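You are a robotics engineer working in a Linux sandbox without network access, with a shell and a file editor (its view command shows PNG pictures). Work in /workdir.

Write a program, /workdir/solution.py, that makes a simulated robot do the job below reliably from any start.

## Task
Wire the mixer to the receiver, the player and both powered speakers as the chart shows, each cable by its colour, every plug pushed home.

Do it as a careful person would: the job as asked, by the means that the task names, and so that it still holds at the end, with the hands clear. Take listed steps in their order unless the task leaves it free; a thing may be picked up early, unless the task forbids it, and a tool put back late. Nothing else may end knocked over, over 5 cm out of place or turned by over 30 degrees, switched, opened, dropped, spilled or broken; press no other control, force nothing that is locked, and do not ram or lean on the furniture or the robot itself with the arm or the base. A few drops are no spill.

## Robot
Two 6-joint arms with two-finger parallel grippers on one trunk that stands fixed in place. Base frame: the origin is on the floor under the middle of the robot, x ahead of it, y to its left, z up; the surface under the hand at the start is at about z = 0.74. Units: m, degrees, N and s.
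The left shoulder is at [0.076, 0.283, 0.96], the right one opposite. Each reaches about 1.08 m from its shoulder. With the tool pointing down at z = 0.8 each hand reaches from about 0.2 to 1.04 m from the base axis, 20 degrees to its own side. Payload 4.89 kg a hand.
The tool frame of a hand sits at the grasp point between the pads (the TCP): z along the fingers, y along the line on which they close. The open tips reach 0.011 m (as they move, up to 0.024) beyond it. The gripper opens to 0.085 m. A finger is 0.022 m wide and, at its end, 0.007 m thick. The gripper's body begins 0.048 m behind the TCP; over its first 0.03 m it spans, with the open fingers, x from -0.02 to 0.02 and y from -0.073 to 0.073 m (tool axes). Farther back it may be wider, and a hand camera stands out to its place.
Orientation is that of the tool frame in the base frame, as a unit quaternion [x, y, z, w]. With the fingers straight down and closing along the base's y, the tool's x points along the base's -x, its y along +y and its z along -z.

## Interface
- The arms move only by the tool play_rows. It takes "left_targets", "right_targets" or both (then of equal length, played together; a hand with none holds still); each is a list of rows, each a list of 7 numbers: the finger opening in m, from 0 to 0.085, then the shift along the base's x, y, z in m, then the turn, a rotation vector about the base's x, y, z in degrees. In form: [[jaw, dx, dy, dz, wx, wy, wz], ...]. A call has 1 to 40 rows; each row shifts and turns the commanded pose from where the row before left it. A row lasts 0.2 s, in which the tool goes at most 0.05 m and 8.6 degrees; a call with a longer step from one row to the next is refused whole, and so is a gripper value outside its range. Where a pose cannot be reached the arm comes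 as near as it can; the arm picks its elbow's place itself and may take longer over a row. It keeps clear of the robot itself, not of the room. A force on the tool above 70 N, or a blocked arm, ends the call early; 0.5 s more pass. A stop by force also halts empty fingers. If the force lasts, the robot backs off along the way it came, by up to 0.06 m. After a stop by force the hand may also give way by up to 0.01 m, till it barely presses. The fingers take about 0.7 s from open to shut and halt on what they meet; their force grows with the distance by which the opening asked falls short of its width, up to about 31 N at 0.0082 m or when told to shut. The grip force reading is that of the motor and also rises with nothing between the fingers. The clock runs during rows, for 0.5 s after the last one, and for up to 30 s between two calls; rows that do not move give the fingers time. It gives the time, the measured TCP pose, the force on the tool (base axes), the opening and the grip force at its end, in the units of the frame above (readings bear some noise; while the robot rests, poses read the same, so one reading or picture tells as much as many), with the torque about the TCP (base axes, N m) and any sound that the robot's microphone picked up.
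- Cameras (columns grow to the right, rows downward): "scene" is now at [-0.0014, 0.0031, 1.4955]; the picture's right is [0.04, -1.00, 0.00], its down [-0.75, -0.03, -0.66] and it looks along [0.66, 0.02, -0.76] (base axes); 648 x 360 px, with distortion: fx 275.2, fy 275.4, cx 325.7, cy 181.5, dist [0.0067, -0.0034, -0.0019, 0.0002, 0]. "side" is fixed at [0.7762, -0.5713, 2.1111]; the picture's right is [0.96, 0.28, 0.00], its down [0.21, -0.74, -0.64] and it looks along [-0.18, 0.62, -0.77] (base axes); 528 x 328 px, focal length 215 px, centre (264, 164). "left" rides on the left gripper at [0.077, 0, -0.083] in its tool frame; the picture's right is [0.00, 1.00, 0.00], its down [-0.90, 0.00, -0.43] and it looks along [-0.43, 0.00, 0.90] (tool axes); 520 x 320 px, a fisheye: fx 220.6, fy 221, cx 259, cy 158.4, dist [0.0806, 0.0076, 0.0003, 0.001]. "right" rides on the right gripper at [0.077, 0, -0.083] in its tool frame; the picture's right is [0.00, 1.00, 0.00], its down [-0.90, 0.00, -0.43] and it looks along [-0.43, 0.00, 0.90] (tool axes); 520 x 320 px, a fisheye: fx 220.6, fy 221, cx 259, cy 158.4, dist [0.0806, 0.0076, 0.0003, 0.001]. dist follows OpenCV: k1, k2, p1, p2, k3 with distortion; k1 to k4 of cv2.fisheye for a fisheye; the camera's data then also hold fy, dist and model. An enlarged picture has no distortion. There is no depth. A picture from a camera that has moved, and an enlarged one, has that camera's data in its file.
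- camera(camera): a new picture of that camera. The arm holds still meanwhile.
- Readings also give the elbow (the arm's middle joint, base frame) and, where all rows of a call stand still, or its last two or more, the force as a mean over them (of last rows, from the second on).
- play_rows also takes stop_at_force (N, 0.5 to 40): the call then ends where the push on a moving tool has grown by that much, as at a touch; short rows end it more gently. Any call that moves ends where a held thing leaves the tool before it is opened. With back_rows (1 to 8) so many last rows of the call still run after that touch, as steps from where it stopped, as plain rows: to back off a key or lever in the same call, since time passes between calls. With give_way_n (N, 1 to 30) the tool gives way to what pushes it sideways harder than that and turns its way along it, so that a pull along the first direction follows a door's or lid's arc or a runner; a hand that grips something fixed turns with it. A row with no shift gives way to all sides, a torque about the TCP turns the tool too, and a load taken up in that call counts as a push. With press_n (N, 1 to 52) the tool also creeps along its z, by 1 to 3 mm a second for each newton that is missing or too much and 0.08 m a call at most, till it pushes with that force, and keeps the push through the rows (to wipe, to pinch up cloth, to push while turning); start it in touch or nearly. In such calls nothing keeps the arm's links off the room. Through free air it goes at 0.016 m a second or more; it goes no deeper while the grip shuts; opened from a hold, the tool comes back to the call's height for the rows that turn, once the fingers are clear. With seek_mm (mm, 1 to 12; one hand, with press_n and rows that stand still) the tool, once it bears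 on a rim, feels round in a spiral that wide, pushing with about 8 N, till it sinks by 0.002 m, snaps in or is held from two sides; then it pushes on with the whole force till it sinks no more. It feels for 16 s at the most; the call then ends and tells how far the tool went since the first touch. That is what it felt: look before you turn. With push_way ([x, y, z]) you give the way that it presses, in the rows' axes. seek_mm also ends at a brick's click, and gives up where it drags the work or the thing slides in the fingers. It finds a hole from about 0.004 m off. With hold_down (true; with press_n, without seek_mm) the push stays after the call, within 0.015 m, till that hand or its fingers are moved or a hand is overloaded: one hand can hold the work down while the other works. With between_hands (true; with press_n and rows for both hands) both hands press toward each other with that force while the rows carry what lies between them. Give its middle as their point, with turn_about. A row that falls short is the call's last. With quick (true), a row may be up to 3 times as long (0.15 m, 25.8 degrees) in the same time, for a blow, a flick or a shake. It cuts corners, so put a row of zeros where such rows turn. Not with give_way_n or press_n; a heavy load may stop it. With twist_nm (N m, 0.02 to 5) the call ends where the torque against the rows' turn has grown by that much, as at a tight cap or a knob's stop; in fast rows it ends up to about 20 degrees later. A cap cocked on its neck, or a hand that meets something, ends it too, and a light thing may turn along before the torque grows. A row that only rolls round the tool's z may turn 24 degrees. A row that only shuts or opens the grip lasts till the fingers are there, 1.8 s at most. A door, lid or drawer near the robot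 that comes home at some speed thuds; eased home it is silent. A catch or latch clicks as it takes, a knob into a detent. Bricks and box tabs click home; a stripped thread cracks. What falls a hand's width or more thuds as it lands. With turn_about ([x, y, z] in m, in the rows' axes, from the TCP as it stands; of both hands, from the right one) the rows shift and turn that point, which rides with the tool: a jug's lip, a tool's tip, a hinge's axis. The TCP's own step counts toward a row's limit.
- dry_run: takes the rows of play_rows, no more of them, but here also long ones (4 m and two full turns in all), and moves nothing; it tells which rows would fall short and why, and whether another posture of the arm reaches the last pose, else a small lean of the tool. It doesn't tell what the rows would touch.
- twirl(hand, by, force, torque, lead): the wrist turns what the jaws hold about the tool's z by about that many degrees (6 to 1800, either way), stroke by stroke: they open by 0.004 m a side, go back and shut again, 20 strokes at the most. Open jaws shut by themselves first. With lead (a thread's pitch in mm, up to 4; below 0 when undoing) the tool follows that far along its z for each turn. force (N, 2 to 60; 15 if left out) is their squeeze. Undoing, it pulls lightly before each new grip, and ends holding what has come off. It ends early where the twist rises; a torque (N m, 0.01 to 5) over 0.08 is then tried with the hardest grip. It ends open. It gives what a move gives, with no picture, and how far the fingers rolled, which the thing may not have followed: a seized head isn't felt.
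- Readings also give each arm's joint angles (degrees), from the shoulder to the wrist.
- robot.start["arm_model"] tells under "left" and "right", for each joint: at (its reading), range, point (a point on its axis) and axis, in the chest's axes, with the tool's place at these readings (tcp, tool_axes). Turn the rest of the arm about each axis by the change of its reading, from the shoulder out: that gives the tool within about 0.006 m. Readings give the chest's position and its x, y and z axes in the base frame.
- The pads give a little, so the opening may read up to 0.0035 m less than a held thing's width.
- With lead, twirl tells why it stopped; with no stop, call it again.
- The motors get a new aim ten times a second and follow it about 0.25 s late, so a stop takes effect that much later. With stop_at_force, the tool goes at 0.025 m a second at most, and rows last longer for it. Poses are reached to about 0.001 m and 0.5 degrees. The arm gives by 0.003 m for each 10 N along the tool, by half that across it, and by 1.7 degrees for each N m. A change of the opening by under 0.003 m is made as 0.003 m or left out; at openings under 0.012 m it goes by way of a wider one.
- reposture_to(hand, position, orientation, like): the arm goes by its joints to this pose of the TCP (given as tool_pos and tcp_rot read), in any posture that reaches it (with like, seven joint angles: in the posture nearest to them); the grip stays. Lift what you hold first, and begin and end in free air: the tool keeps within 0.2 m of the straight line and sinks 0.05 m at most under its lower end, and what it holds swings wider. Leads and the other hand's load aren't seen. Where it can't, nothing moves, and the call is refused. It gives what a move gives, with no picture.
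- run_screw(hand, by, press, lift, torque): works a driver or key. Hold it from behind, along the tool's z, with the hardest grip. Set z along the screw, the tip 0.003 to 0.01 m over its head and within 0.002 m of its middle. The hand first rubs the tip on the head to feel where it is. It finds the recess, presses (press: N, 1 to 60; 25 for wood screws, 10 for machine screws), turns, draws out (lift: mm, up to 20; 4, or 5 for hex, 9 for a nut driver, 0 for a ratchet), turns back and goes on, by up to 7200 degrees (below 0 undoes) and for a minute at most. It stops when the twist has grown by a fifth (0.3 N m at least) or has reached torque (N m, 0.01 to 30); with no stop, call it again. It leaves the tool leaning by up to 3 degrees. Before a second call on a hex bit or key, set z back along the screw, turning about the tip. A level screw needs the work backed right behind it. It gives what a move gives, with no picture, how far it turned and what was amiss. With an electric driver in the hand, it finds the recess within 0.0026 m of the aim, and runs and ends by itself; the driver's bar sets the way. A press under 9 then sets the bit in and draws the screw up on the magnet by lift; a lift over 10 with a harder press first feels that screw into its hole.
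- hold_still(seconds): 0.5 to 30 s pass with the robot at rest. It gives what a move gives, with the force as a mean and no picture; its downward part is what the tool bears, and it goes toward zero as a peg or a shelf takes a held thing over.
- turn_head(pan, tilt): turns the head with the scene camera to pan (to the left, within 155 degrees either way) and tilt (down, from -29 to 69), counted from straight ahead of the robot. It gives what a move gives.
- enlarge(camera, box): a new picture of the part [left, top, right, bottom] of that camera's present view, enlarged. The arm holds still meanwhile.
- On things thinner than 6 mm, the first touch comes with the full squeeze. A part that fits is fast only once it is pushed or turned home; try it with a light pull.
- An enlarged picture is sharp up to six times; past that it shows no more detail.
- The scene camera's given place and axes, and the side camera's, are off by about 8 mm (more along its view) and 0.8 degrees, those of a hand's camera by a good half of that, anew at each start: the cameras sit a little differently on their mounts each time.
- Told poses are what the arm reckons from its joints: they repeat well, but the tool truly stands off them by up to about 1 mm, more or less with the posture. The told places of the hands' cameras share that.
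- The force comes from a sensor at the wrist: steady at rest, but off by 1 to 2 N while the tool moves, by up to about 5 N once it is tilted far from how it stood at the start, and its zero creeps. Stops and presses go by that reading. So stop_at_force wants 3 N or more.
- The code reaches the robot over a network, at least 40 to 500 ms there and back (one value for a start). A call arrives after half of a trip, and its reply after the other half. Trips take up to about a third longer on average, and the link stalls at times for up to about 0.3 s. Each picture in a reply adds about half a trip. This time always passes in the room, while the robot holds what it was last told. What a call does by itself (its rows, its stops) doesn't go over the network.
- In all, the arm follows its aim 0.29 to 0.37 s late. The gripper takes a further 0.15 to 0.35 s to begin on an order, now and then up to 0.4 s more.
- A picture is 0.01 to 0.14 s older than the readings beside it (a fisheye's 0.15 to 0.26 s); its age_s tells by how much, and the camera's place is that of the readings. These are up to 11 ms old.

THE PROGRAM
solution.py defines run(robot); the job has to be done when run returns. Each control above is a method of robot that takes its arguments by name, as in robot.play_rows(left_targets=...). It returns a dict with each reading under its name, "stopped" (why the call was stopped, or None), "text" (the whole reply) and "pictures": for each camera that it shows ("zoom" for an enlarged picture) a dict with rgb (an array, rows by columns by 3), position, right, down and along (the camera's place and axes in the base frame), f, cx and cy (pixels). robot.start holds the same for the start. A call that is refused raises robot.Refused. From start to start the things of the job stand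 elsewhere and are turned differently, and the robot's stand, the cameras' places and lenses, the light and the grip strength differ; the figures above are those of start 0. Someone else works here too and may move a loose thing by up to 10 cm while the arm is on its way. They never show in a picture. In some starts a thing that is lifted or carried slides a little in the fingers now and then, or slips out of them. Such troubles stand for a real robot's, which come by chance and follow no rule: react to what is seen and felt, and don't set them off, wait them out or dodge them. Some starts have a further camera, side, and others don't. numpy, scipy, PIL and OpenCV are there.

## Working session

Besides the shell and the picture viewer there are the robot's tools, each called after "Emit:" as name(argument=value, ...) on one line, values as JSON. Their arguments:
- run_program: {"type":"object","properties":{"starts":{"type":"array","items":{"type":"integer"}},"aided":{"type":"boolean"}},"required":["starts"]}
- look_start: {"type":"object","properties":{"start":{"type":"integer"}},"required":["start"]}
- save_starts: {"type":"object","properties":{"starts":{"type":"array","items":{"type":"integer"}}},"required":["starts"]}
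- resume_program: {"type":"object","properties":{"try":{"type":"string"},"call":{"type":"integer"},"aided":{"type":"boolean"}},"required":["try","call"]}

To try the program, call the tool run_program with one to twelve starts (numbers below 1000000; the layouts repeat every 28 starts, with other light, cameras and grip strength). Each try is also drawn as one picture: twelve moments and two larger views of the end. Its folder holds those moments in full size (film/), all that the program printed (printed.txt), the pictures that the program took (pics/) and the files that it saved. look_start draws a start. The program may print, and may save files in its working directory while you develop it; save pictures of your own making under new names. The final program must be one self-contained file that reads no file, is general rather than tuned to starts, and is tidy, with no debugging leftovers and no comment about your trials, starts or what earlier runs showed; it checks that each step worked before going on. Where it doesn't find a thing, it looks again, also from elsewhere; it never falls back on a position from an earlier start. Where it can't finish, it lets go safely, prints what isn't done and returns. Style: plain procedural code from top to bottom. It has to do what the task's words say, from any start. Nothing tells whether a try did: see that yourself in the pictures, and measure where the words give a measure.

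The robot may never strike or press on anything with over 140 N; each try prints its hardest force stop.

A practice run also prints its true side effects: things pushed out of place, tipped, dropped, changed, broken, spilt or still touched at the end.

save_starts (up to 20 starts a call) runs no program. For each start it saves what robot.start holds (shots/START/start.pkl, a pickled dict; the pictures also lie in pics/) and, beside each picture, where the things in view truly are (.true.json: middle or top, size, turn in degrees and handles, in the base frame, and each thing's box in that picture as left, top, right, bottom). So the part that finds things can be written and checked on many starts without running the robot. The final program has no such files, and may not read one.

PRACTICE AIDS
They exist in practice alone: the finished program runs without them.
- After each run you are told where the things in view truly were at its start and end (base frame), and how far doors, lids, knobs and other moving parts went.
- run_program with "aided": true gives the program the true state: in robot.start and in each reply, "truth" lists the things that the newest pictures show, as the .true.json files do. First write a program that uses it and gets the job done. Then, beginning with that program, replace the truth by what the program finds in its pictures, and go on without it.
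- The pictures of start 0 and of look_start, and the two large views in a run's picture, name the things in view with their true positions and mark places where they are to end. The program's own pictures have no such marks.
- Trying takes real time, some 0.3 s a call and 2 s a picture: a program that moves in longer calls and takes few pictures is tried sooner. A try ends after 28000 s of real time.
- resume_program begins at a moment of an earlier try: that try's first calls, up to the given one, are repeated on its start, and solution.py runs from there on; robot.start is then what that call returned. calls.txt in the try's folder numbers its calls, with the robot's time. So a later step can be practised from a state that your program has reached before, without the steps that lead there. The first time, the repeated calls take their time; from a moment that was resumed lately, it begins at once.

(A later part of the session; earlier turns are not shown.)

Emit:
run_program(starts=[21,22,23,25,26,27,31,32,34,41,45,46], aided=true)

```text
start 21: the program ran to its end; ended at 1455 s after 422 calls; force stops 0; side effects: none; picture: runs/013_start21/film.png
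truly, at the start (base frame, m): white cable middle [0.496, -0.358, 0.743]; white female plug middle [0.575, -0.215, 0.749], turned -35.0 degrees; white male plug middle [0.608, -0.24, 0.749], turned -35.0 degrees; orange cable middle [0.793, -0.392, 0.743]; orange female plug middle [0.738, -0.267, 0.749], turned -157.0 degrees; orange male plug middle [0.775, -0.247, 0.749], turned 176.0 degrees; yellow cable middle [0.675, 0.328, 0.745]; yellow female plug middle [0.66, 0.202, 0.749], turned 0.0 degrees; yellow male plug middle [0.701, 0.201, 0.749], turned 4.0 degrees; green cable middle [0.802, 0.254, 0.743]; green female plug middle [0.776, 0.129, 0.749], turned 14.0 degrees; green male plug middle [0.817, 0.126, 0.749], turned 145.0 degrees; purple cable middle [0.603, 0.296, 0.748]; purple jack plug middle [0.532, 0.181, 0.747], turned -24.0 degrees; purple jack plug middle [0.561, 0.165, 0.747], turned -23.0 degrees; left demo speaker input middle [0.836, 0.305, 0.845], slid to 0.0 (shut 0.0, open 0.0)
truly, at the end (base frame, m): white cable middle [0.644, 0.124, 0.864]; white female plug middle [0.628, -0.079, 0.8], turned 5.0 degrees; white male plug middle [0.816, 0.304, 0.845], turned -87.0 degrees; orange cable middle [0.648, -0.261, 0.814]; orange female plug middle [0.627, -0.12, 0.8], turned -29.0 degrees; orange male plug middle [0.816, -0.345, 0.844], turned -84.0 degrees; yellow cable middle [0.632, 0.01, 0.827]; yellow female plug middle [0.761, 0.026, 0.798], turned 92.0 degrees; yellow male plug middle [0.627, 0.08, 0.8], turned -84.0 degrees; green cable middle [0.669, 0.068, 0.808]; green female plug middle [0.757, -0.021, 0.801], turned 78.0 degrees; green male plug middle [0.628, 0.04, 0.8], turned -120.0 degrees; purple cable middle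 [0.642, -0.104, 0.843]; purple jack plug middle [0.77, -0.103, 0.852], turned 92.0 degrees; purple jack plug middle [0.627, 0.0, 0.791], turned -153.0 degrees
truly, parts that move: left demo speaker input slides from 0 (shut) to 0 (open) mm: 0 at the start, 0 to 0 on the way, 0 at the end; demo mixer right output slides from 0 (shut) to 0 (open) mm: -0 at the start, -0 to -0 on the way, -0 at the end; right demo speaker input slides from 0 (shut) to 0 (open) mm: 0 at the start, 0 to 0 on the way, -0 at the end; right demo speaker link output slides from 0 (shut) to 0 (open) mm: 0 at the start, 0 to 0 on the way, 0 at the end; demo mixer left output slides from 0 (shut) to 0 (open) mm: -0 at the start, -0 to -0 on the way, -0 at the end; demo mixer channel two socket slides from 0 (shut) to 0 (open) mm: -0 at the start, -0 to -0 on the way, -0 at the end; receiver output a slides from 0 (shut) to 0 (open) mm: 0 at the start, 0 to 0 on the way, -0 at the end; left demo speaker link output slides from 0 (shut) to 0 (open) mm: 0 at the start, 0 to 0 on the way, 0 at the end
All ten plugs are home.
REAL {'play_rows': (300, 2230), 'enlarge': (122, 257)} 2920 cpu 262

start 22: the program ran to its end; ended at 1641 s after 450 calls; force stops 0; side effects: none; picture: runs/013_start22/film.png
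truly, at the start (base frame, m): white cable middle [0.584, -0.482, 0.744]; white female plug middle [0.585, -0.319, 0.749], turned 173.0 degrees; white male plug middle [0.624, -0.324, 0.749], turned 166.0 degrees; orange cable middle [0.661, -0.383, 0.743]; orange female plug middle [0.695, -0.246, 0.749], turned 164.0 degrees; orange male plug middle [0.733, -0.258, 0.749], turned -6.0 degrees; yellow cable middle [0.694, 0.306, 0.743]; yellow female plug middle [0.655, 0.183, 0.749], turned 24.0 degrees; yellow male plug middle [0.696, 0.177, 0.749], turned 136.0 degrees; green cable middle [0.768, 0.241, 0.743]; green female plug middle [0.762, 0.113, 0.749], turned 52.0 degrees; green male plug middle [0.804, 0.118, 0.749], turned 156.0 degrees; purple cable middle [0.494, 0.256, 0.743]; purple jack plug middle [0.518, 0.12, 0.747], turned 37.0 degrees; purple jack plug middle [0.558, 0.134, 0.747], turned -176.0 degrees; demo mixer right output middle [0.627, -0.17, 0.78], slid to -0.0 (shut 0.0, open 0.0)
truly, at the end (base frame, m): white cable middle [0.708, 0.075, 0.823]; white female plug middle [0.628, -0.129, 0.8], turned 34.0 degrees; white male plug middle [0.816, 0.255, 0.845], turned 89.0 degrees; orange cable middle [0.667, -0.303, 0.812]; orange female plug middle [0.629, -0.17, 0.801], turned 71.0 degrees; orange male plug middle [0.816, -0.396, 0.844], turned -87.0 degrees; yellow cable middle [0.62, 0.043, 0.821]; yellow female plug middle [0.761, -0.023, 0.798], turned -88.0 degrees; yellow male plug middle [0.627, 0.03, 0.8], turned 179.0 degrees; green cable middle [0.706, -0.055, 0.789]; green female plug middle [0.761, -0.073, 0.799], turned 102.0 degrees; green male plug middle [0.628, -0.01, 0.8], turned -24.0 degrees; purple cable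 middle [0.621, -0.145, 0.825]; purple jack plug middle [0.77, -0.153, 0.852], turned -91.0 degrees; purple jack plug middle [0.627, -0.05, 0.791], turned 177.0 degrees
truly, parts that move: demo mixer right output slides from 0 (shut) to 0 (open) mm: -0 at the start, -0 to -0 on the way, -0 at the end; right demo speaker input slides from 0 (shut) to 0 (open) mm: 0 at the start, 0 to 0 on the way, 0 at the end; right demo speaker link output slides from 0 (shut) to 0 (open) mm: 0 at the start, 0 to 0 on the way, 0 at the end; demo mixer left output slides from 0 (shut) to 0 (open) mm: -0 at the start, -0 to -0 on the way, -0 at the end; demo mixer channel two socket slides from 0 (shut) to 0 (open) mm: -0 at the start, -0 to -0 on the way, -0 at the end; left demo speaker link output slides from 0 (shut) to 0 (open) mm: 0 at the start, 0 to 0 on the way, 0 at the end; left demo speaker input slides from 0 (shut) to 0 (open) mm: 0 at the start, 0 to 0 on the way, 0 at the end; receiver output b slides from 0 (shut) to 0 (open) mm: 0 at the start, 0 to 0 on the way, 0 at the end
All ten plugs are home.
REAL {'play_rows': (310, 2371), 'enlarge': (140, 326)} 3175 cpu 291

start 23: the program ran to its end; ended at 1610 s after 458 calls; force stops 0; side effects: none; picture: runs/013_start23/film.png
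truly, at the start (base frame, m): white cable middle [0.5, -0.307, 0.743]; white female plug middle [0.517, -0.145, 0.749], turned 160.0 degrees; white male plug middle [0.557, -0.154, 0.749], turned -6.0 degrees; orange cable middle [0.807, -0.294, 0.743]; orange female plug middle [0.783, -0.159, 0.749], turned -170.0 degrees; orange male plug middle [0.825, -0.149, 0.749], turned -180.0 degrees; yellow cable middle [0.704, 0.323, 0.743]; yellow female plug middle [0.658, 0.203, 0.749], turned 21.0 degrees; yellow male plug middle [0.699, 0.195, 0.749], turned 133.0 degrees; green cable middle [0.807, 0.271, 0.743]; green female plug middle [0.814, 0.159, 0.749], turned 10.0 degrees; green male plug middle [0.856, 0.151, 0.749], turned 19.0 degrees; purple cable middle [0.579, 0.389, 0.743]; purple jack plug middle [0.533, 0.259, 0.747], turned 7.0 degrees; purple jack plug middle [0.574, 0.251, 0.747], turned 154.0 degrees; demo mixer channel one socket middle [0.627, 0.13, 0.78], slid to -0.0 (shut 0.0, open 0.0)
truly, at the end (base frame, m): white cable middle [0.691, 0.172, 0.816]; white female plug middle [0.628, -0.03, 0.8], turned 52.0 degrees; white male plug middle [0.816, 0.355, 0.845], turned 88.0 degrees; orange cable middle [0.658, -0.206, 0.807]; orange female plug middle [0.627, -0.072, 0.801], turned 14.0 degrees; orange male plug middle [0.816, -0.295, 0.845], turned -90.0 degrees; yellow cable middle [0.624, 0.062, 0.82]; yellow female plug middle [0.761, 0.077, 0.799], turned -93.0 degrees; yellow male plug middle [0.628, 0.129, 0.8], turned 180.0 degrees; green cable middle [0.716, 0.054, 0.815]; green female plug middle [0.761, 0.027, 0.799], turned 91.0 degrees; green male plug middle [0.628, 0.091, 0.801], turned 154.0 degrees; purple cable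 middle [0.62, -0.045, 0.827]; purple jack plug middle [0.77, -0.053, 0.852], turned -91.0 degrees; purple jack plug middle [0.627, 0.05, 0.791], turned -178.0 degrees
truly, parts that move: demo mixer channel one socket slides from 0 (shut) to 0 (open) mm: -0 at the start, -0 to -0 on the way, -0 at the end; demo mixer right output slides from 0 (shut) to 0 (open) mm: -0 at the start, -0 to -0 on the way, -0 at the end; right demo speaker input slides from 0 (shut) to 0 (open) mm: 0 at the start, 0 to 0 on the way, -0 at the end; right demo speaker link output slides from 0 (shut) to 0 (open) mm: 0 at the start, 0 to 0 on the way, 0 at the end; demo mixer left output slides from 0 (shut) to 0 (open) mm: -0 at the start, -0 to -0 on the way, -0 at the end; demo mixer channel two socket slides from 0 (shut) to 0 (open) mm: -0 at the start, -0 to -0 on the way, -0 at the end; left demo speaker link output slides from 0 (shut) to 0 (open) mm: 0 at the start, 0 to 0 on the way, 0 at the end; left demo speaker input slides from 0 (shut) to 0 (open) mm: 0 at the start, 0 to 0 on the way, 0 at the end
All ten plugs are home.
REAL {'play_rows': (324, 2367), 'enlarge': (134, 281)} 3126 cpu 305

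start 25: the program ran to its end; ended at 1601 s after 463 calls; force stops 0; side effects: none; picture: runs/013_start25/film.png
truly, at the start (base frame, m): white cable middle [0.527, -0.243, 0.743]; white female plug middle [0.609, -0.102, 0.749], turned 135.0 degrees; white male plug middle [0.641, -0.127, 0.749], turned -32.0 degrees; orange cable middle [0.69, -0.2, 0.743]; orange female plug middle [0.74, -0.066, 0.749], turned 148.0 degrees; orange male plug middle [0.777, -0.086, 0.749], turned -17.0 degrees; yellow cable middle [0.659, 0.393, 0.743]; yellow female plug middle [0.648, 0.265, 0.749], turned 39.0 degrees; yellow male plug middle [0.689, 0.268, 0.749], turned 141.0 degrees; green cable middle [0.802, 0.325, 0.743]; green female plug middle [0.765, 0.206, 0.749], turned -2.0 degrees; green male plug middle [0.805, 0.194, 0.749], turned 34.0 degrees; purple cable middle [0.506, 0.411, 0.743]; purple jack plug middle [0.512, 0.274, 0.747], turned 29.0 degrees; purple jack plug middle [0.553, 0.282, 0.747], turned 176.0 degrees; left demo speaker input middle [0.836, 0.405, 0.845], slid to 0.0 (shut 0.0, open 0.0)
truly, at the end (base frame, m): white cable middle [0.64, 0.225, 0.846]; white female plug middle [0.627, 0.021, 0.8], turned -35.0 degrees; white male plug middle [0.816, 0.404, 0.845], turned -87.0 degrees; orange cable middle [0.681, -0.134, 0.809]; orange female plug middle [0.628, -0.019, 0.8], turned 122.0 degrees; orange male plug middle [0.816, -0.245, 0.845], turned -88.0 degrees; yellow cable middle [0.654, 0.087, 0.846]; yellow female plug middle [0.761, 0.126, 0.799], turned -92.0 degrees; yellow male plug middle [0.628, 0.181, 0.801], turned 180.0 degrees; green cable middle [0.627, 0.095, 0.827]; green female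 plug middle [0.761, 0.077, 0.798], turned 90.0 degrees; green male plug middle [0.628, 0.14, 0.8], turned -54.0 degrees; purple cable middle [0.631, 0.006, 0.825]; purple jack plug middle [0.627, 0.1, 0.791], turned -175.0 degrees; purple jack plug middle [0.77, -0.003, 0.852], turned 90.0 degrees
truly, parts that move: left demo speaker input slides from 0 (shut) to 0 (open) mm: 0 at the start, 0 to 0 on the way, 0 at the end; right demo speaker input slides from 0 (shut) to 0 (open) mm: 0 at the start, 0 to 0 on the way, -0 at the end; demo mixer channel one socket slides from 0 (shut) to 0 (open) mm: -0 at the start, -0 to -0 on the way, -0 at the end; right demo speaker link output slides from 0 (shut) to 0 (open) mm: 0 at the start, 0 to 0 on the way, 0 at the end; demo mixer left output slides from 0 (shut) to 0 (open) mm: -0 at the start, -0 to -0 on the way, -0 at the end; demo mixer channel two socket slides from 0 (shut) to 0 (open) mm: -0 at the start, -0 to -0 on the way, -0 at the end; receiver output a slides from 0 (shut) to 0 (open) mm: 0 at the start, 0 to 0 on the way, -0 at the end; left demo speaker link output slides from 0 (shut) to 0 (open) mm: 0 at the start, 0 to 0 on the way, -0 at the end
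All ten plugs are home.
REAL {'play_rows': (326, 2790), 'enlarge': (137, 280)} 3580 cpu 298

start 26: the program ran to its end; ended at 1996 s after 551 calls; force stops 0; side effects: none; picture: runs/013_start26/film.png
truly, at the start (base frame, m): white cable middle [0.733, -0.345, 0.743]; white female plug middle [0.697, -0.187, 0.749], turned -174.0 degrees; white male plug middle [0.727, -0.182, 0.749], turned 23.0 degrees; orange cable middle [0.799, -0.212, 0.743]; orange female plug middle [0.815, -0.071, 0.749], turned 162.0 degrees; orange male plug middle [0.856, -0.079, 0.749], turned -1.0 degrees; yellow cable middle [0.794, 0.344, 0.743]; yellow female plug middle [0.767, 0.219, 0.749], turned 29.0 degrees; yellow male plug middle [0.808, 0.217, 0.749], turned 142.0 degrees; green cable middle [0.892, 0.254, 0.743]; purple cable middle [0.625, 0.369, 0.743]; purple jack plug middle [0.582, 0.239, 0.747], turned 9.0 degrees; purple jack plug middle [0.623, 0.232, 0.747], turned 156.0 degrees; demo mixer right output middle [0.727, -0.07, 0.78], slid to -0.0 (shut 0.0, open 0.0); demo mixer left output middle [0.727, -0.03, 0.78], slid to -0.0 (shut 0.0, open 0.0); right demo speaker input middle [0.936, -0.295, 0.845], slid to 0.0 (shut 0.0, open 0.0)
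truly, at the end (base frame, m): white cable middle [0.79, 0.17, 0.839]; white female plug middle [0.727, -0.028, 0.801], turned 56.0 degrees; white male plug middle [0.916, 0.354, 0.845], turned 93.0 degrees; orange cable middle [0.768, -0.206, 0.817]; orange female plug middle [0.726, -0.069, 0.8], turned 69.0 degrees; orange male plug middle [0.916, -0.295, 0.845], turned -90.0 degrees; yellow cable middle [0.727, 0.057, 0.831]; yellow female plug middle [0.861, 0.077, 0.799], turned -90.0 degrees; yellow male plug middle [0.728, 0.13, 0.8], turned 173.0 degrees; green cable middle [0.765, 0.119, 0.82]; green female plug middle [0.859, 0.028, 0.798], turned 87.0 degrees; green male plug middle [0.728, 0.09, 0.8], turned -126.0 degrees; purple cable middle [0.732, -0.044, 0.82]; purple jack plug middle [0.87, -0.053, 0.852], turned -90.0 degrees; purple jack plug middle [0.727, 0.05, 0.791], turned 179.0 degrees
truly, parts that move: demo mixer right output slides from 0 (shut) to 0 (open) mm: -0 at the start, -0 to -0 on the way, -0 at the end; demo mixer left output slides from 0 (shut) to 0 (open) mm: -0 at the start, -0 to -0 on the way, -0 at the end; right demo speaker input slides from 0 (shut) to 0 (open) mm: 0 at the start, 0 to 0 on the way, 0 at the end; demo mixer channel one socket slides from 0 (shut) to 0 (open) mm: -0 at the start, -0 to -0 on the way, -0 at the end; demo mixer channel two socket slides from 0 (shut) to 0 (open) mm: -0 at the start, -0 to -0 on the way, -0 at the end; right demo speaker link output slides from 0 (shut) to 0 (open) mm: 0 at the start, 0 to 0 on the way, 0 at the end; receiver output a slides from 0 (shut) to 0 (open) mm: 0 at the start, 0 to 0 on the way, 0 at the end; receiver output b slides from 0 (shut) to 0 (open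) mm: 0 at the start, 0 to 0.1 on the way, 0.1 at the end
All ten plugs are home.
REAL {'play_rows': (391, 3188), 'enlarge': (160, 378)} 4036 cpu 301

start 27: the program ran to its end; ended at 1760 s after 481 calls; force stops 0; side effects: none; picture: runs/013_start27/film.png
truly, at the start (base frame, m): white cable middle [0.654, -0.32, 0.743]; white female plug middle [0.617, -0.162, 0.749], turned 178.0 degrees; white male plug middle [0.658, -0.157, 0.749], turned 14.0 degrees; orange cable middle [0.714, -0.214, 0.743]; orange female plug middle [0.699, -0.071, 0.749], turned 174.0 degrees; orange male plug middle [0.74, -0.073, 0.749], turned 7.0 degrees; yellow cable middle [0.638, 0.384, 0.746]; yellow female plug middle [0.669, 0.257, 0.749], turned -157.0 degrees; yellow male plug middle [0.707, 0.278, 0.749], turned -160.0 degrees; green cable middle [0.739, 0.292, 0.743]; green female plug middle [0.752, 0.165, 0.749], turned 117.0 degrees; green male plug middle [0.793, 0.176, 0.749], turned 164.0 degrees; purple cable middle [0.625, 0.383, 0.746]; purple jack plug middle [0.555, 0.262, 0.747], turned -22.0 degrees; purple jack plug middle [0.606, 0.247, 0.747], turned -40.0 degrees; left demo speaker link output middle [0.836, 0.295, 0.845], slid to 0.0 (shut 0.0, open 0.0)
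truly, at the end (base frame, m): white cable middle [0.664, 0.168, 0.877]; white female plug middle [0.628, -0.029, 0.8], turned -1.0 degrees; white male plug middle [0.816, 0.354, 0.844], turned -68.0 degrees; orange cable middle [0.732, -0.155, 0.862]; orange female plug middle [0.628, -0.07, 0.8], turned 178.0 degrees; orange male plug middle [0.816, -0.295, 0.845], turned 95.0 degrees; yellow cable middle [0.657, 0.04, 0.855]; yellow female plug middle [0.761, 0.076, 0.797], turned -97.0 degrees; yellow male plug middle [0.627, 0.13, 0.8], turned -178.0 degrees; green cable middle [0.682, 0.026, 0.805]; green female plug middle [0.761, 0.027, 0.799], turned 90.0 degrees; green male plug middle [0.627, 0.09, 0.8], turned -81.0 degrees; purple cable middle [0.698, -0.023, 0.809]; purple jack plug middle [0.77, -0.053, 0.852], turned -91.0 degrees; purple jack plug middle [0.627, 0.05, 0.791], turned -171.0 degrees
truly, parts that move: left demo speaker link output slides from 0 (shut) to 0 (open) mm: 0 at the start, 0 to 0 on the way, 0 at the end; demo mixer right output slides from 0 (shut) to 0 (open) mm: -0 at the start, -0 to -0 on the way, -0 at the end; demo mixer channel one socket slides from 0 (shut) to 0 (open) mm: -0 at the start, -0 to -0 on the way, -0 at the end; right demo speaker input slides from 0 (shut) to 0 (open) mm: 0 at the start, 0 to 0 on the way, -0 at the end; right demo speaker link output slides from 0 (shut) to 0 (open) mm: 0 at the start, 0 to 0 on the way, 0 at the end; demo mixer left output slides from 0 (shut) to 0 (open) mm: -0 at the start, -0 to -0 on the way, -0 at the end; demo mixer channel two socket slides from 0 (shut) to 0 (open) mm: -0 at the start, -0 to -0 on the way, -0 at the end; receiver output a slides from 0 (shut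) to 0 (open) mm: 0 at the start, 0 to 0 on the way, -0 at the end
All ten plugs are home.
REAL {'play_rows': (332, 2479), 'enlarge': (149, 322)} 3315 cpu 326

start 31: the program ran to its end; ended at 1204 s after 350 calls; force stops 0; side effects: none; picture: runs/013_start31/film.png
truly, at the start (base frame, m): white cable middle [0.549, -0.316, 0.743]; white female plug middle [0.502, -0.16, 0.749], turned -178.0 degrees; white male plug middle [0.542, -0.153, 0.749], turned 16.0 degrees; orange cable middle [0.69, -0.347, 0.743]; orange female plug middle [0.643, -0.212, 0.749], turned -173.0 degrees; orange male plug middle [0.684, -0.204, 0.749], turned 22.0 degrees; yellow cable middle [0.636, 0.341, 0.743]; yellow female plug middle [0.611, 0.215, 0.749], turned 30.0 degrees; yellow male plug middle [0.653, 0.214, 0.749], turned 143.0 degrees; green cable middle [0.753, 0.279, 0.743]; green female plug middle [0.709, 0.168, 0.749], turned -9.0 degrees; green male plug middle [0.746, 0.148, 0.749], turned 0.0 degrees; purple cable middle [0.531, 0.389, 0.743]; purple jack plug middle [0.487, 0.259, 0.747], turned 8.0 degrees; purple jack plug middle [0.528, 0.251, 0.747], turned 155.0 degrees; right demo speaker input middle [0.786, -0.295, 0.845], slid to 0.0 (shut 0.0, open 0.0)
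truly, at the end (base frame, m): white cable middle [0.67, 0.172, 0.86]; white female plug middle [0.576, -0.029, 0.801], turned 89.0 degrees; white male plug middle [0.766, 0.354, 0.846], turned 103.0 degrees; orange cable middle [0.601, -0.215, 0.813]; orange female plug middle [0.578, -0.07, 0.8], turned -4.0 degrees; orange male plug middle [0.766, -0.295, 0.845], turned -80.0 degrees; yellow cable middle [0.607, 0.038, 0.839]; yellow female plug middle [0.711, 0.077, 0.799], turned -91.0 degrees; yellow male plug middle [0.578, 0.13, 0.801], turned -179.0 degrees; green cable middle [0.61, 0.002, 0.824]; green female plug middle [0.711, 0.027, 0.799], turned 89.0 degrees; green male plug middle [0.578, 0.09, 0.8], turned -52.0 degrees; purple cable middle [0.574, -0.045, 0.82]; purple jack plug middle [0.72, -0.053, 0.852], turned -91.0 degrees; purple jack plug middle [0.577, 0.05, 0.791], turned 177.0 degrees
truly, parts that move: right demo speaker input slides from 0 (shut) to 0 (open) mm: 0 at the start, 0 to 0 on the way, -0 at the end; demo mixer channel one socket slides from 0 (shut) to 0 (open) mm: -0 at the start, -0 to -0 on the way, -0 at the end; right demo speaker link output slides from 0 (shut) to 0 (open) mm: 0 at the start, 0 to 0 on the way, 0 at the end; demo mixer left output slides from 0 (shut) to 0 (open) mm: -0 at the start, -0 to -0 on the way, 0 at the end; demo mixer channel two socket slides from 0 (shut) to 0 (open) mm: -0 at the start, -0 to -0 on the way, -0 at the end; receiver output a slides from 0 (shut) to 0 (open) mm: 0 at the start, 0 to 0 on the way, -0 at the end; left demo speaker link output slides from 0 (shut) to 0 (open) mm: 0 at the start, 0 to 0 on the way, 0 at the end; left demo speaker input slides from 0 (shut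) to 0 (open) mm: 0 at the start, 0 to 0 on the way, -0 at the end
All ten plugs are home.
REAL {'play_rows': (241, 1857), 'enlarge': (109, 218)} 2385 cpu 179

start 32: the program ran to its end; ended at 1613 s after 499 calls; force stops 0; side effects: none; picture: runs/013_start32/film.png
truly, at the start (base frame, m): white cable middle [0.674, -0.211, 0.745]; white female plug middle [0.637, -0.053, 0.749], turned -3.0 degrees; white male plug middle [0.683, -0.047, 0.75], turned -1.0 degrees; orange cable middle [0.715, -0.064, 0.743]; orange female plug middle [0.765, 0.071, 0.749], turned 145.0 degrees; orange male plug middle [0.801, 0.05, 0.749], turned -21.0 degrees; yellow cable middle [0.766, 0.448, 0.743]; yellow female plug middle [0.711, 0.332, 0.749], turned 17.0 degrees; yellow male plug middle [0.751, 0.32, 0.749], turned 129.0 degrees; green cable middle [0.831, 0.4, 0.743]; green female plug middle [0.815, 0.272, 0.749], turned 47.0 degrees; purple cable middle [0.545, 0.475, 0.743]; purple jack plug middle [0.596, 0.347, 0.747], turned 153.0 degrees; purple jack plug middle [0.632, 0.369, 0.747], turned -159.0 degrees; demo mixer right output middle [0.677, 0.03, 0.78], slid to -0.0 (shut 0.0, open 0.0); demo mixer left output middle [0.677, 0.07, 0.78], slid to -0.0 (shut 0.0, open 0.0)
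truly, at the end (base frame, m): white cable middle [0.772, 0.261, 0.829]; white female plug middle [0.678, 0.071, 0.8], turned 11.0 degrees; white male plug middle [0.865, 0.454, 0.845], turned -88.0 degrees; orange cable middle [0.719, -0.104, 0.812]; orange female plug middle [0.678, 0.029, 0.8], turned 90.0 degrees; orange male plug middle [0.866, -0.195, 0.845], turned -90.0 degrees; yellow cable middle [0.674, 0.165, 0.826]; yellow female plug middle [0.811, 0.177, 0.799], turned -99.0 degrees; yellow male plug middle [0.677, 0.23, 0.8], turned -175.0 degrees; green cable middle [0.666, 0.158, 0.825]; green female plug middle [0.811, 0.127, 0.798], turned 91.0 degrees; green male plug middle [0.677, 0.19, 0.8], turned -77.0 degrees; purple cable middle [0.67, 0.055, 0.824]; purple jack plug middle [0.82, 0.047, 0.852], turned -92.0 degrees; purple jack plug middle [0.677, 0.15, 0.791], turned -176.0 degrees
truly, parts that move: demo mixer right output slides from 0 (shut) to 0 (open) mm: -0 at the start, -0 to -0 on the way, 0 at the end; demo mixer left output slides from 0 (shut) to 0 (open) mm: -0 at the start, -0 to -0 on the way, -0 at the end; demo mixer channel two socket slides from 0 (shut) to 0 (open) mm: -0 at the start, -0 to -0 on the way, -0 at the end; demo mixer channel one socket slides from 0 (shut) to 0 (open) mm: -0 at the start, -0 to -0 on the way, -0 at the end; right demo speaker input slides from 0 (shut) to 0 (open) mm: 0 at the start, 0 to 0 on the way, 0 at the end; right demo speaker link output slides from 0 (shut) to 0 (open) mm: 0 at the start, 0 to 0 on the way, 0 at the end; receiver output b slides from 0 (shut) to 0 (open) mm: 0 at the start, 0 to 0 on the way, -0 at the end; receiver output a slides from 0 (shut) to 0 (open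) mm: 0 at the start, 0 to 0 on the way, 0 at the end
All ten plugs are home.
REAL {'play_rows': (352, 2755), 'enlarge': (147, 290)} 3480 cpu 260

start 34: the program ran to its end; ended at 1765 s after 506 calls; force stops 0; side effects: none; picture: runs/013_start34/film.png
truly, at the start (base frame, m): white cable middle [0.795, -0.278, 0.743]; white female plug middle [0.822, -0.142, 0.749], turned -177.0 degrees; white male plug middle [0.861, -0.13, 0.749], turned 130.0 degrees; orange cable middle [0.896, -0.358, 0.743]; orange female plug middle [0.851, -0.226, 0.749], turned -167.0 degrees; orange male plug middle [0.89, -0.212, 0.749], turned 126.0 degrees; yellow cable middle [0.729, 0.308, 0.746]; yellow female plug middle [0.756, 0.183, 0.749], turned 17.0 degrees; yellow male plug middle [0.797, 0.198, 0.749], turned 24.0 degrees; green cable middle [0.854, 0.254, 0.743]; green female plug middle [0.873, 0.127, 0.749], turned 61.0 degrees; green male plug middle [0.913, 0.14, 0.749], turned 165.0 degrees; purple cable middle [0.696, 0.323, 0.744]; purple jack plug middle [0.67, 0.189, 0.747], turned 177.0 degrees; purple jack plug middle [0.703, 0.187, 0.747], turned 176.0 degrees; demo mixer right output middle [0.727, -0.12, 0.78], slid to -0.0 (shut 0.0, open 0.0)
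truly, at the end (base frame, m): white cable middle [0.754, 0.126, 0.81]; white female plug middle [0.728, -0.079, 0.8], turned -34.0 degrees; white male plug middle [0.916, 0.304, 0.845], turned -87.0 degrees; orange cable middle [0.757, -0.253, 0.809]; orange female plug middle [0.727, -0.12, 0.8], turned 10.0 degrees; orange male plug middle [0.916, -0.345, 0.845], turned 90.0 degrees; yellow cable middle [0.724, 0.072, 0.804]; yellow female plug middle [0.861, 0.027, 0.799], turned 88.0 degrees; yellow male plug middle [0.727, 0.08, 0.8], turned 136.0 degrees; green cable middle [0.772, -0.044, 0.861]; green female plug middle [0.861, -0.023, 0.799], turned 92.0 degrees; green male plug middle [0.729, 0.039, 0.8], turned -94.0 degrees; purple cable middle [0.715, -0.093, 0.848]; purple jack plug middle [0.727, 0.0, 0.791], turned 172.0 degrees; purple jack plug middle [0.87, -0.103, 0.852], turned 90.0 degrees
truly, parts that move: demo mixer right output slides from 0 (shut) to 0 (open) mm: -0 at the start, -0 to -0 on the way, -0 at the end; right demo speaker input slides from 0 (shut) to 0 (open) mm: 0 at the start, 0 to 0 on the way, -0 at the end; right demo speaker link output slides from 0 (shut) to 0 (open) mm: 0 at the start, 0 to 0 on the way, 0 at the end; demo mixer left output slides from 0 (shut) to 0 (open) mm: -0 at the start, -0 to -0 on the way, -0 at the end; demo mixer channel two socket slides from 0 (shut) to 0 (open) mm: -0 at the start, -0 to -0 on the way, -0 at the end; left demo speaker link output slides from 0 (shut) to 0 (open) mm: 0 at the start, 0 to 0 on the way, -0 at the end; left demo speaker input slides from 0 (shut) to 0 (open) mm: 0 at the start, 0 to 0 on the way, -0 at the end; receiver output b slides from 0 (shut) to 0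 (open) mm: 0 at the start, 0 to 0 on the way, 0 at the end
All ten plugs are home.
REAL {'play_rows': (350, 2742), 'enlarge': (156, 390)} 3601 cpu 286

start 41: the program ran to its end; ended at 2421 s after 757 calls; force stops 0; side effects: none; picture: runs/013_start41/film.png
truly, at the start (base frame, m): white cable middle [0.583, -0.287, 0.743]; white female plug middle [0.538, -0.13, 0.749], turned -178.0 degrees; white male plug middle [0.579, -0.124, 0.749], turned 16.0 degrees; orange cable middle [0.763, -0.212, 0.743]; orange female plug middle [0.717, -0.076, 0.749], turned -174.0 degrees; orange male plug middle [0.758, -0.069, 0.749], turned 21.0 degrees; yellow cable middle [0.65, 0.431, 0.743]; yellow female plug middle [0.656, 0.302, 0.749], turned 123.0 degrees; yellow male plug middle [0.696, 0.312, 0.749], turned 178.0 degrees; green cable middle [0.798, 0.305, 0.743]; green female plug middle [0.842, 0.203, 0.749], turned 26.0 degrees; green male plug middle [0.884, 0.209, 0.749], turned 36.0 degrees; purple cable middle [0.574, 0.428, 0.743]; purple jack plug middle [0.548, 0.293, 0.747], turned 14.0 degrees; purple jack plug middle [0.59, 0.291, 0.747], turned 158.0 degrees; demo mixer right output middle [0.627, -0.02, 0.78], slid to -0.0 (shut 0.0, open 0.0)
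truly, at the end (base frame, m): white cable middle [0.735, 0.226, 0.853]; white female plug middle [0.629, 0.021, 0.801], turned -130.0 degrees; white male plug middle [0.816, 0.404, 0.846], turned 88.0 degrees; orange cable middle [0.656, -0.162, 0.807]; orange female plug middle [0.627, -0.02, 0.8], turned 15.0 degrees; orange male plug middle [0.816, -0.246, 0.845], turned 85.0 degrees; yellow cable middle [0.64, 0.091, 0.849]; yellow female plug middle [0.761, 0.126, 0.799], turned -91.0 degrees; yellow male plug middle [0.628, 0.18, 0.8], turned 166.0 degrees; green cable middle [0.627, 0.073, 0.848]; green female plug middle [0.76, 0.075, 0.798], turned -178.0 degrees; green male plug middle [0.627, 0.14, 0.8], turned -70.0 degrees; purple cable middle [0.64, -0.004, 0.813]; purple jack plug middle [0.627, 0.1, 0.791], turned -174.0 degrees; purple jack plug middle [0.769, -0.003, 0.852], turned 90.0 degrees
truly, parts that move: demo mixer right output slides from 0 (shut) to 0 (open) mm: -0 at the start, -0 to -0 on the way, -0 at the end; demo mixer channel one socket slides from 0 (shut) to 0 (open) mm: -0 at the start, -0 to -0 on the way, -0 at the end; right demo speaker input slides from 0 (shut) to 0 (open) mm: 0 at the start, 0 to 0 on the way, -0 at the end; right demo speaker link output slides from 0 (shut) to 0 (open) mm: 0 at the start, 0 to 0 on the way, 0 at the end; demo mixer left output slides from 0 (shut) to 0 (open) mm: -0 at the start, -0 to -0 on the way, -0 at the end; demo mixer channel two socket slides from 0 (shut) to 0 (open) mm: -0 at the start, -0 to -0 on the way, -0 at the end; left demo speaker link output slides from 0 (shut) to 0 (open) mm: 0 at the start, 0 to 0 on the way, 0 at the end; left demo speaker input slides from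 0 (shut) to 0 (open) mm: 0 at the start, 0 to 0 on the way, 0 at the end
All ten plugs are home.
REAL {'play_rows': (550, 4104), 'enlarge': (207, 382)} 5019 cpu 390

start 45: the program ran to its end; ended at 1688 s after 453 calls; force stops 0; side effects: none; picture: runs/013_start45/film.png
truly, at the start (base frame, m): white cable middle [0.633, -0.279, 0.743]; white female plug middle [0.669, -0.146, 0.749], turned 179.0 degrees; white male plug middle [0.71, -0.137, 0.749], turned 113.0 degrees; orange cable middle [0.717, -0.422, 0.743]; orange female plug middle [0.656, -0.292, 0.749], turned -166.0 degrees; orange male plug middle [0.696, -0.28, 0.749], turned 29.0 degrees; yellow cable middle [0.632, 0.289, 0.743]; yellow female plug middle [0.616, 0.162, 0.749], turned 34.0 degrees; yellow male plug middle [0.657, 0.163, 0.749], turned 146.0 degrees; green cable middle [0.72, 0.209, 0.743]; green female plug middle [0.672, 0.089, 0.749], turned 33.0 degrees; green male plug middle [0.713, 0.08, 0.749], turned 136.0 degrees; purple cable middle [0.457, 0.309, 0.743]; purple jack plug middle [0.496, 0.177, 0.747], turned 44.0 degrees; purple jack plug middle [0.534, 0.196, 0.747], turned -169.0 degrees; left demo speaker input middle [0.786, 0.305, 0.845], slid to 0.0 (shut 0.0, open 0.0)
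truly, at the end (base frame, m): white cable middle [0.697, 0.106, 0.879]; white female plug middle [0.578, -0.079, 0.8], turned 49.0 degrees; white male plug middle [0.765, 0.305, 0.847], turned 98.0 degrees; orange cable middle [0.609, -0.258, 0.805]; orange female plug middle [0.578, -0.12, 0.801], turned 17.0 degrees; orange male plug middle [0.766, -0.345, 0.845], turned -90.0 degrees; yellow cable middle [0.611, 0.013, 0.858]; yellow female plug middle [0.711, 0.028, 0.8], turned 91.0 degrees; yellow male plug middle [0.578, 0.08, 0.8], turned -179.0 degrees; green cable middle [0.666, -0.01, 0.856]; green female plug middle [0.711, -0.023, 0.798], turned 108.0 degrees; green male plug middle [0.578, 0.04, 0.801], turned -11.0 degrees; purple cable middle [0.575, -0.094, 0.82]; purple jack plug middle [0.72, -0.103, 0.852], turned -90.0 degrees; purple jack plug middle [0.577, 0.0, 0.791], turned -179.0 degrees
truly, parts that move: left demo speaker input slides from 0 (shut) to 0 (open) mm: 0 at the start, 0 to 0 on the way, 0 at the end; right demo speaker input slides from 0 (shut) to 0 (open) mm: 0 at the start, 0 to 0 on the way, 0 at the end; demo mixer right output slides from 0 (shut) to 0 (open) mm: -0 at the start, -0 to -0 on the way, -0 at the end; right demo speaker link output slides from 0 (shut) to 0 (open) mm: 0 at the start, 0 to 0 on the way, 0 at the end; demo mixer left output slides from 0 (shut) to 0 (open) mm: -0 at the start, -0 to -0 on the way, 0 at the end; demo mixer channel two socket slides from 0 (shut) to 0 (open) mm: -0 at the start, -0 to -0 on the way, -0 at the end; left demo speaker link output slides from 0 (shut) to 0 (open) mm: 0 at the start, 0 to 0 on the way, 0 at the end; receiver output b slides from 0 (shut) to 0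 (open) mm: 0 at the start, 0 to 0 on the way, 0 at the end
All ten plugs are home.
REAL {'play_rows': (324, 2684), 'enlarge': (129, 342)} 3438 cpu 252

start 46: the program ran to its end; ended at 2325 s after 799 calls; force stops 0; side effects: none; picture: runs/013_start46/film.png
truly, at the start (base frame, m): white cable middle [0.512, -0.324, 0.743]; white female plug middle [0.531, -0.162, 0.749], turned 159.0 degrees; white male plug middle [0.571, -0.172, 0.749], turned -7.0 degrees; orange cable middle [0.74, -0.21, 0.743]; orange female plug middle [0.797, -0.079, 0.749], turned 145.0 degrees; orange male plug middle [0.832, -0.101, 0.749], turned -20.0 degrees; yellow cable middle [0.682, 0.429, 0.743]; yellow female plug middle [0.65, 0.304, 0.749], turned 28.0 degrees; yellow male plug middle [0.692, 0.301, 0.749], turned 140.0 degrees; green cable middle [0.809, 0.347, 0.743]; green female plug middle [0.781, 0.234, 0.749], turned -5.0 degrees; green male plug middle [0.819, 0.216, 0.749], turned 1.0 degrees; purple cable middle [0.571, 0.454, 0.743]; purple jack plug middle [0.561, 0.317, 0.747], turned 23.0 degrees; purple jack plug middle [0.603, 0.321, 0.747], turned 170.0 degrees; right demo speaker input middle [0.836, -0.245, 0.845], slid to 0.0 (shut 0.0, open 0.0)
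truly, at the end (base frame, m): white cable middle [0.723, 0.236, 0.838]; white female plug middle [0.628, 0.022, 0.801], turned -31.0 degrees; white male plug middle [0.816, 0.404, 0.845], turned 93.0 degrees; orange cable middle [0.661, -0.152, 0.805]; orange female plug middle [0.628, -0.019, 0.8], turned 50.0 degrees; orange male plug middle [0.816, -0.245, 0.845], turned 89.0 degrees; yellow cable middle [0.643, 0.088, 0.838]; yellow female plug middle [0.761, 0.126, 0.798], turned -94.0 degrees; yellow male plug middle [0.628, 0.18, 0.8], turned 179.0 degrees; green cable middle [0.631, 0.062, 0.831]; green female plug middle [0.761, 0.077, 0.798], turned 91.0 degrees; green male plug middle [0.628, 0.14, 0.8], turned -153.0 degrees; purple cable middle [0.624, 0.0, 0.819]; purple jack plug middle [0.627, 0.1, 0.791], turned 179.0 degrees; purple jack plug middle [0.77, -0.003, 0.852], turned 90.0 degrees
truly, parts that move: right demo speaker input slides from 0 (shut) to 0 (open) mm: 0 at the start, 0 to 0 on the way, -0 at the end; demo mixer channel one socket slides from 0 (shut) to 0 (open) mm: -0 at the start, -0 to -0 on the way, -0 at the end; right demo speaker link output slides from 0 (shut) to 0 (open) mm: 0 at the start, 0 to 0 on the way, 0 at the end; demo mixer left output slides from 0 (shut) to 0 (open) mm: -0 at the start, -0 to -0 on the way, -0 at the end; demo mixer channel two socket slides from 0 (shut) to 0 (open) mm: -0 at the start, -0 to -0 on the way, -0 at the end; left demo speaker link output slides from 0 (shut) to 0 (open) mm: 0 at the start, 0 to 0 on the way, -0 at the end; left demo speaker input slides from 0 (shut) to 0 (open) mm: 0 at the start, 0 to 0 on the way, 0 at the end; demo mixer right output slides from 0 (shut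) to 0 (open) mm: -0 at the start, -0 to -0 on the way, -0 at the end
Not done: white cable to OUT L
REAL {'play_rows': (487, 3045), 'enlarge': (312, 633)} 4378 cpu 556
```

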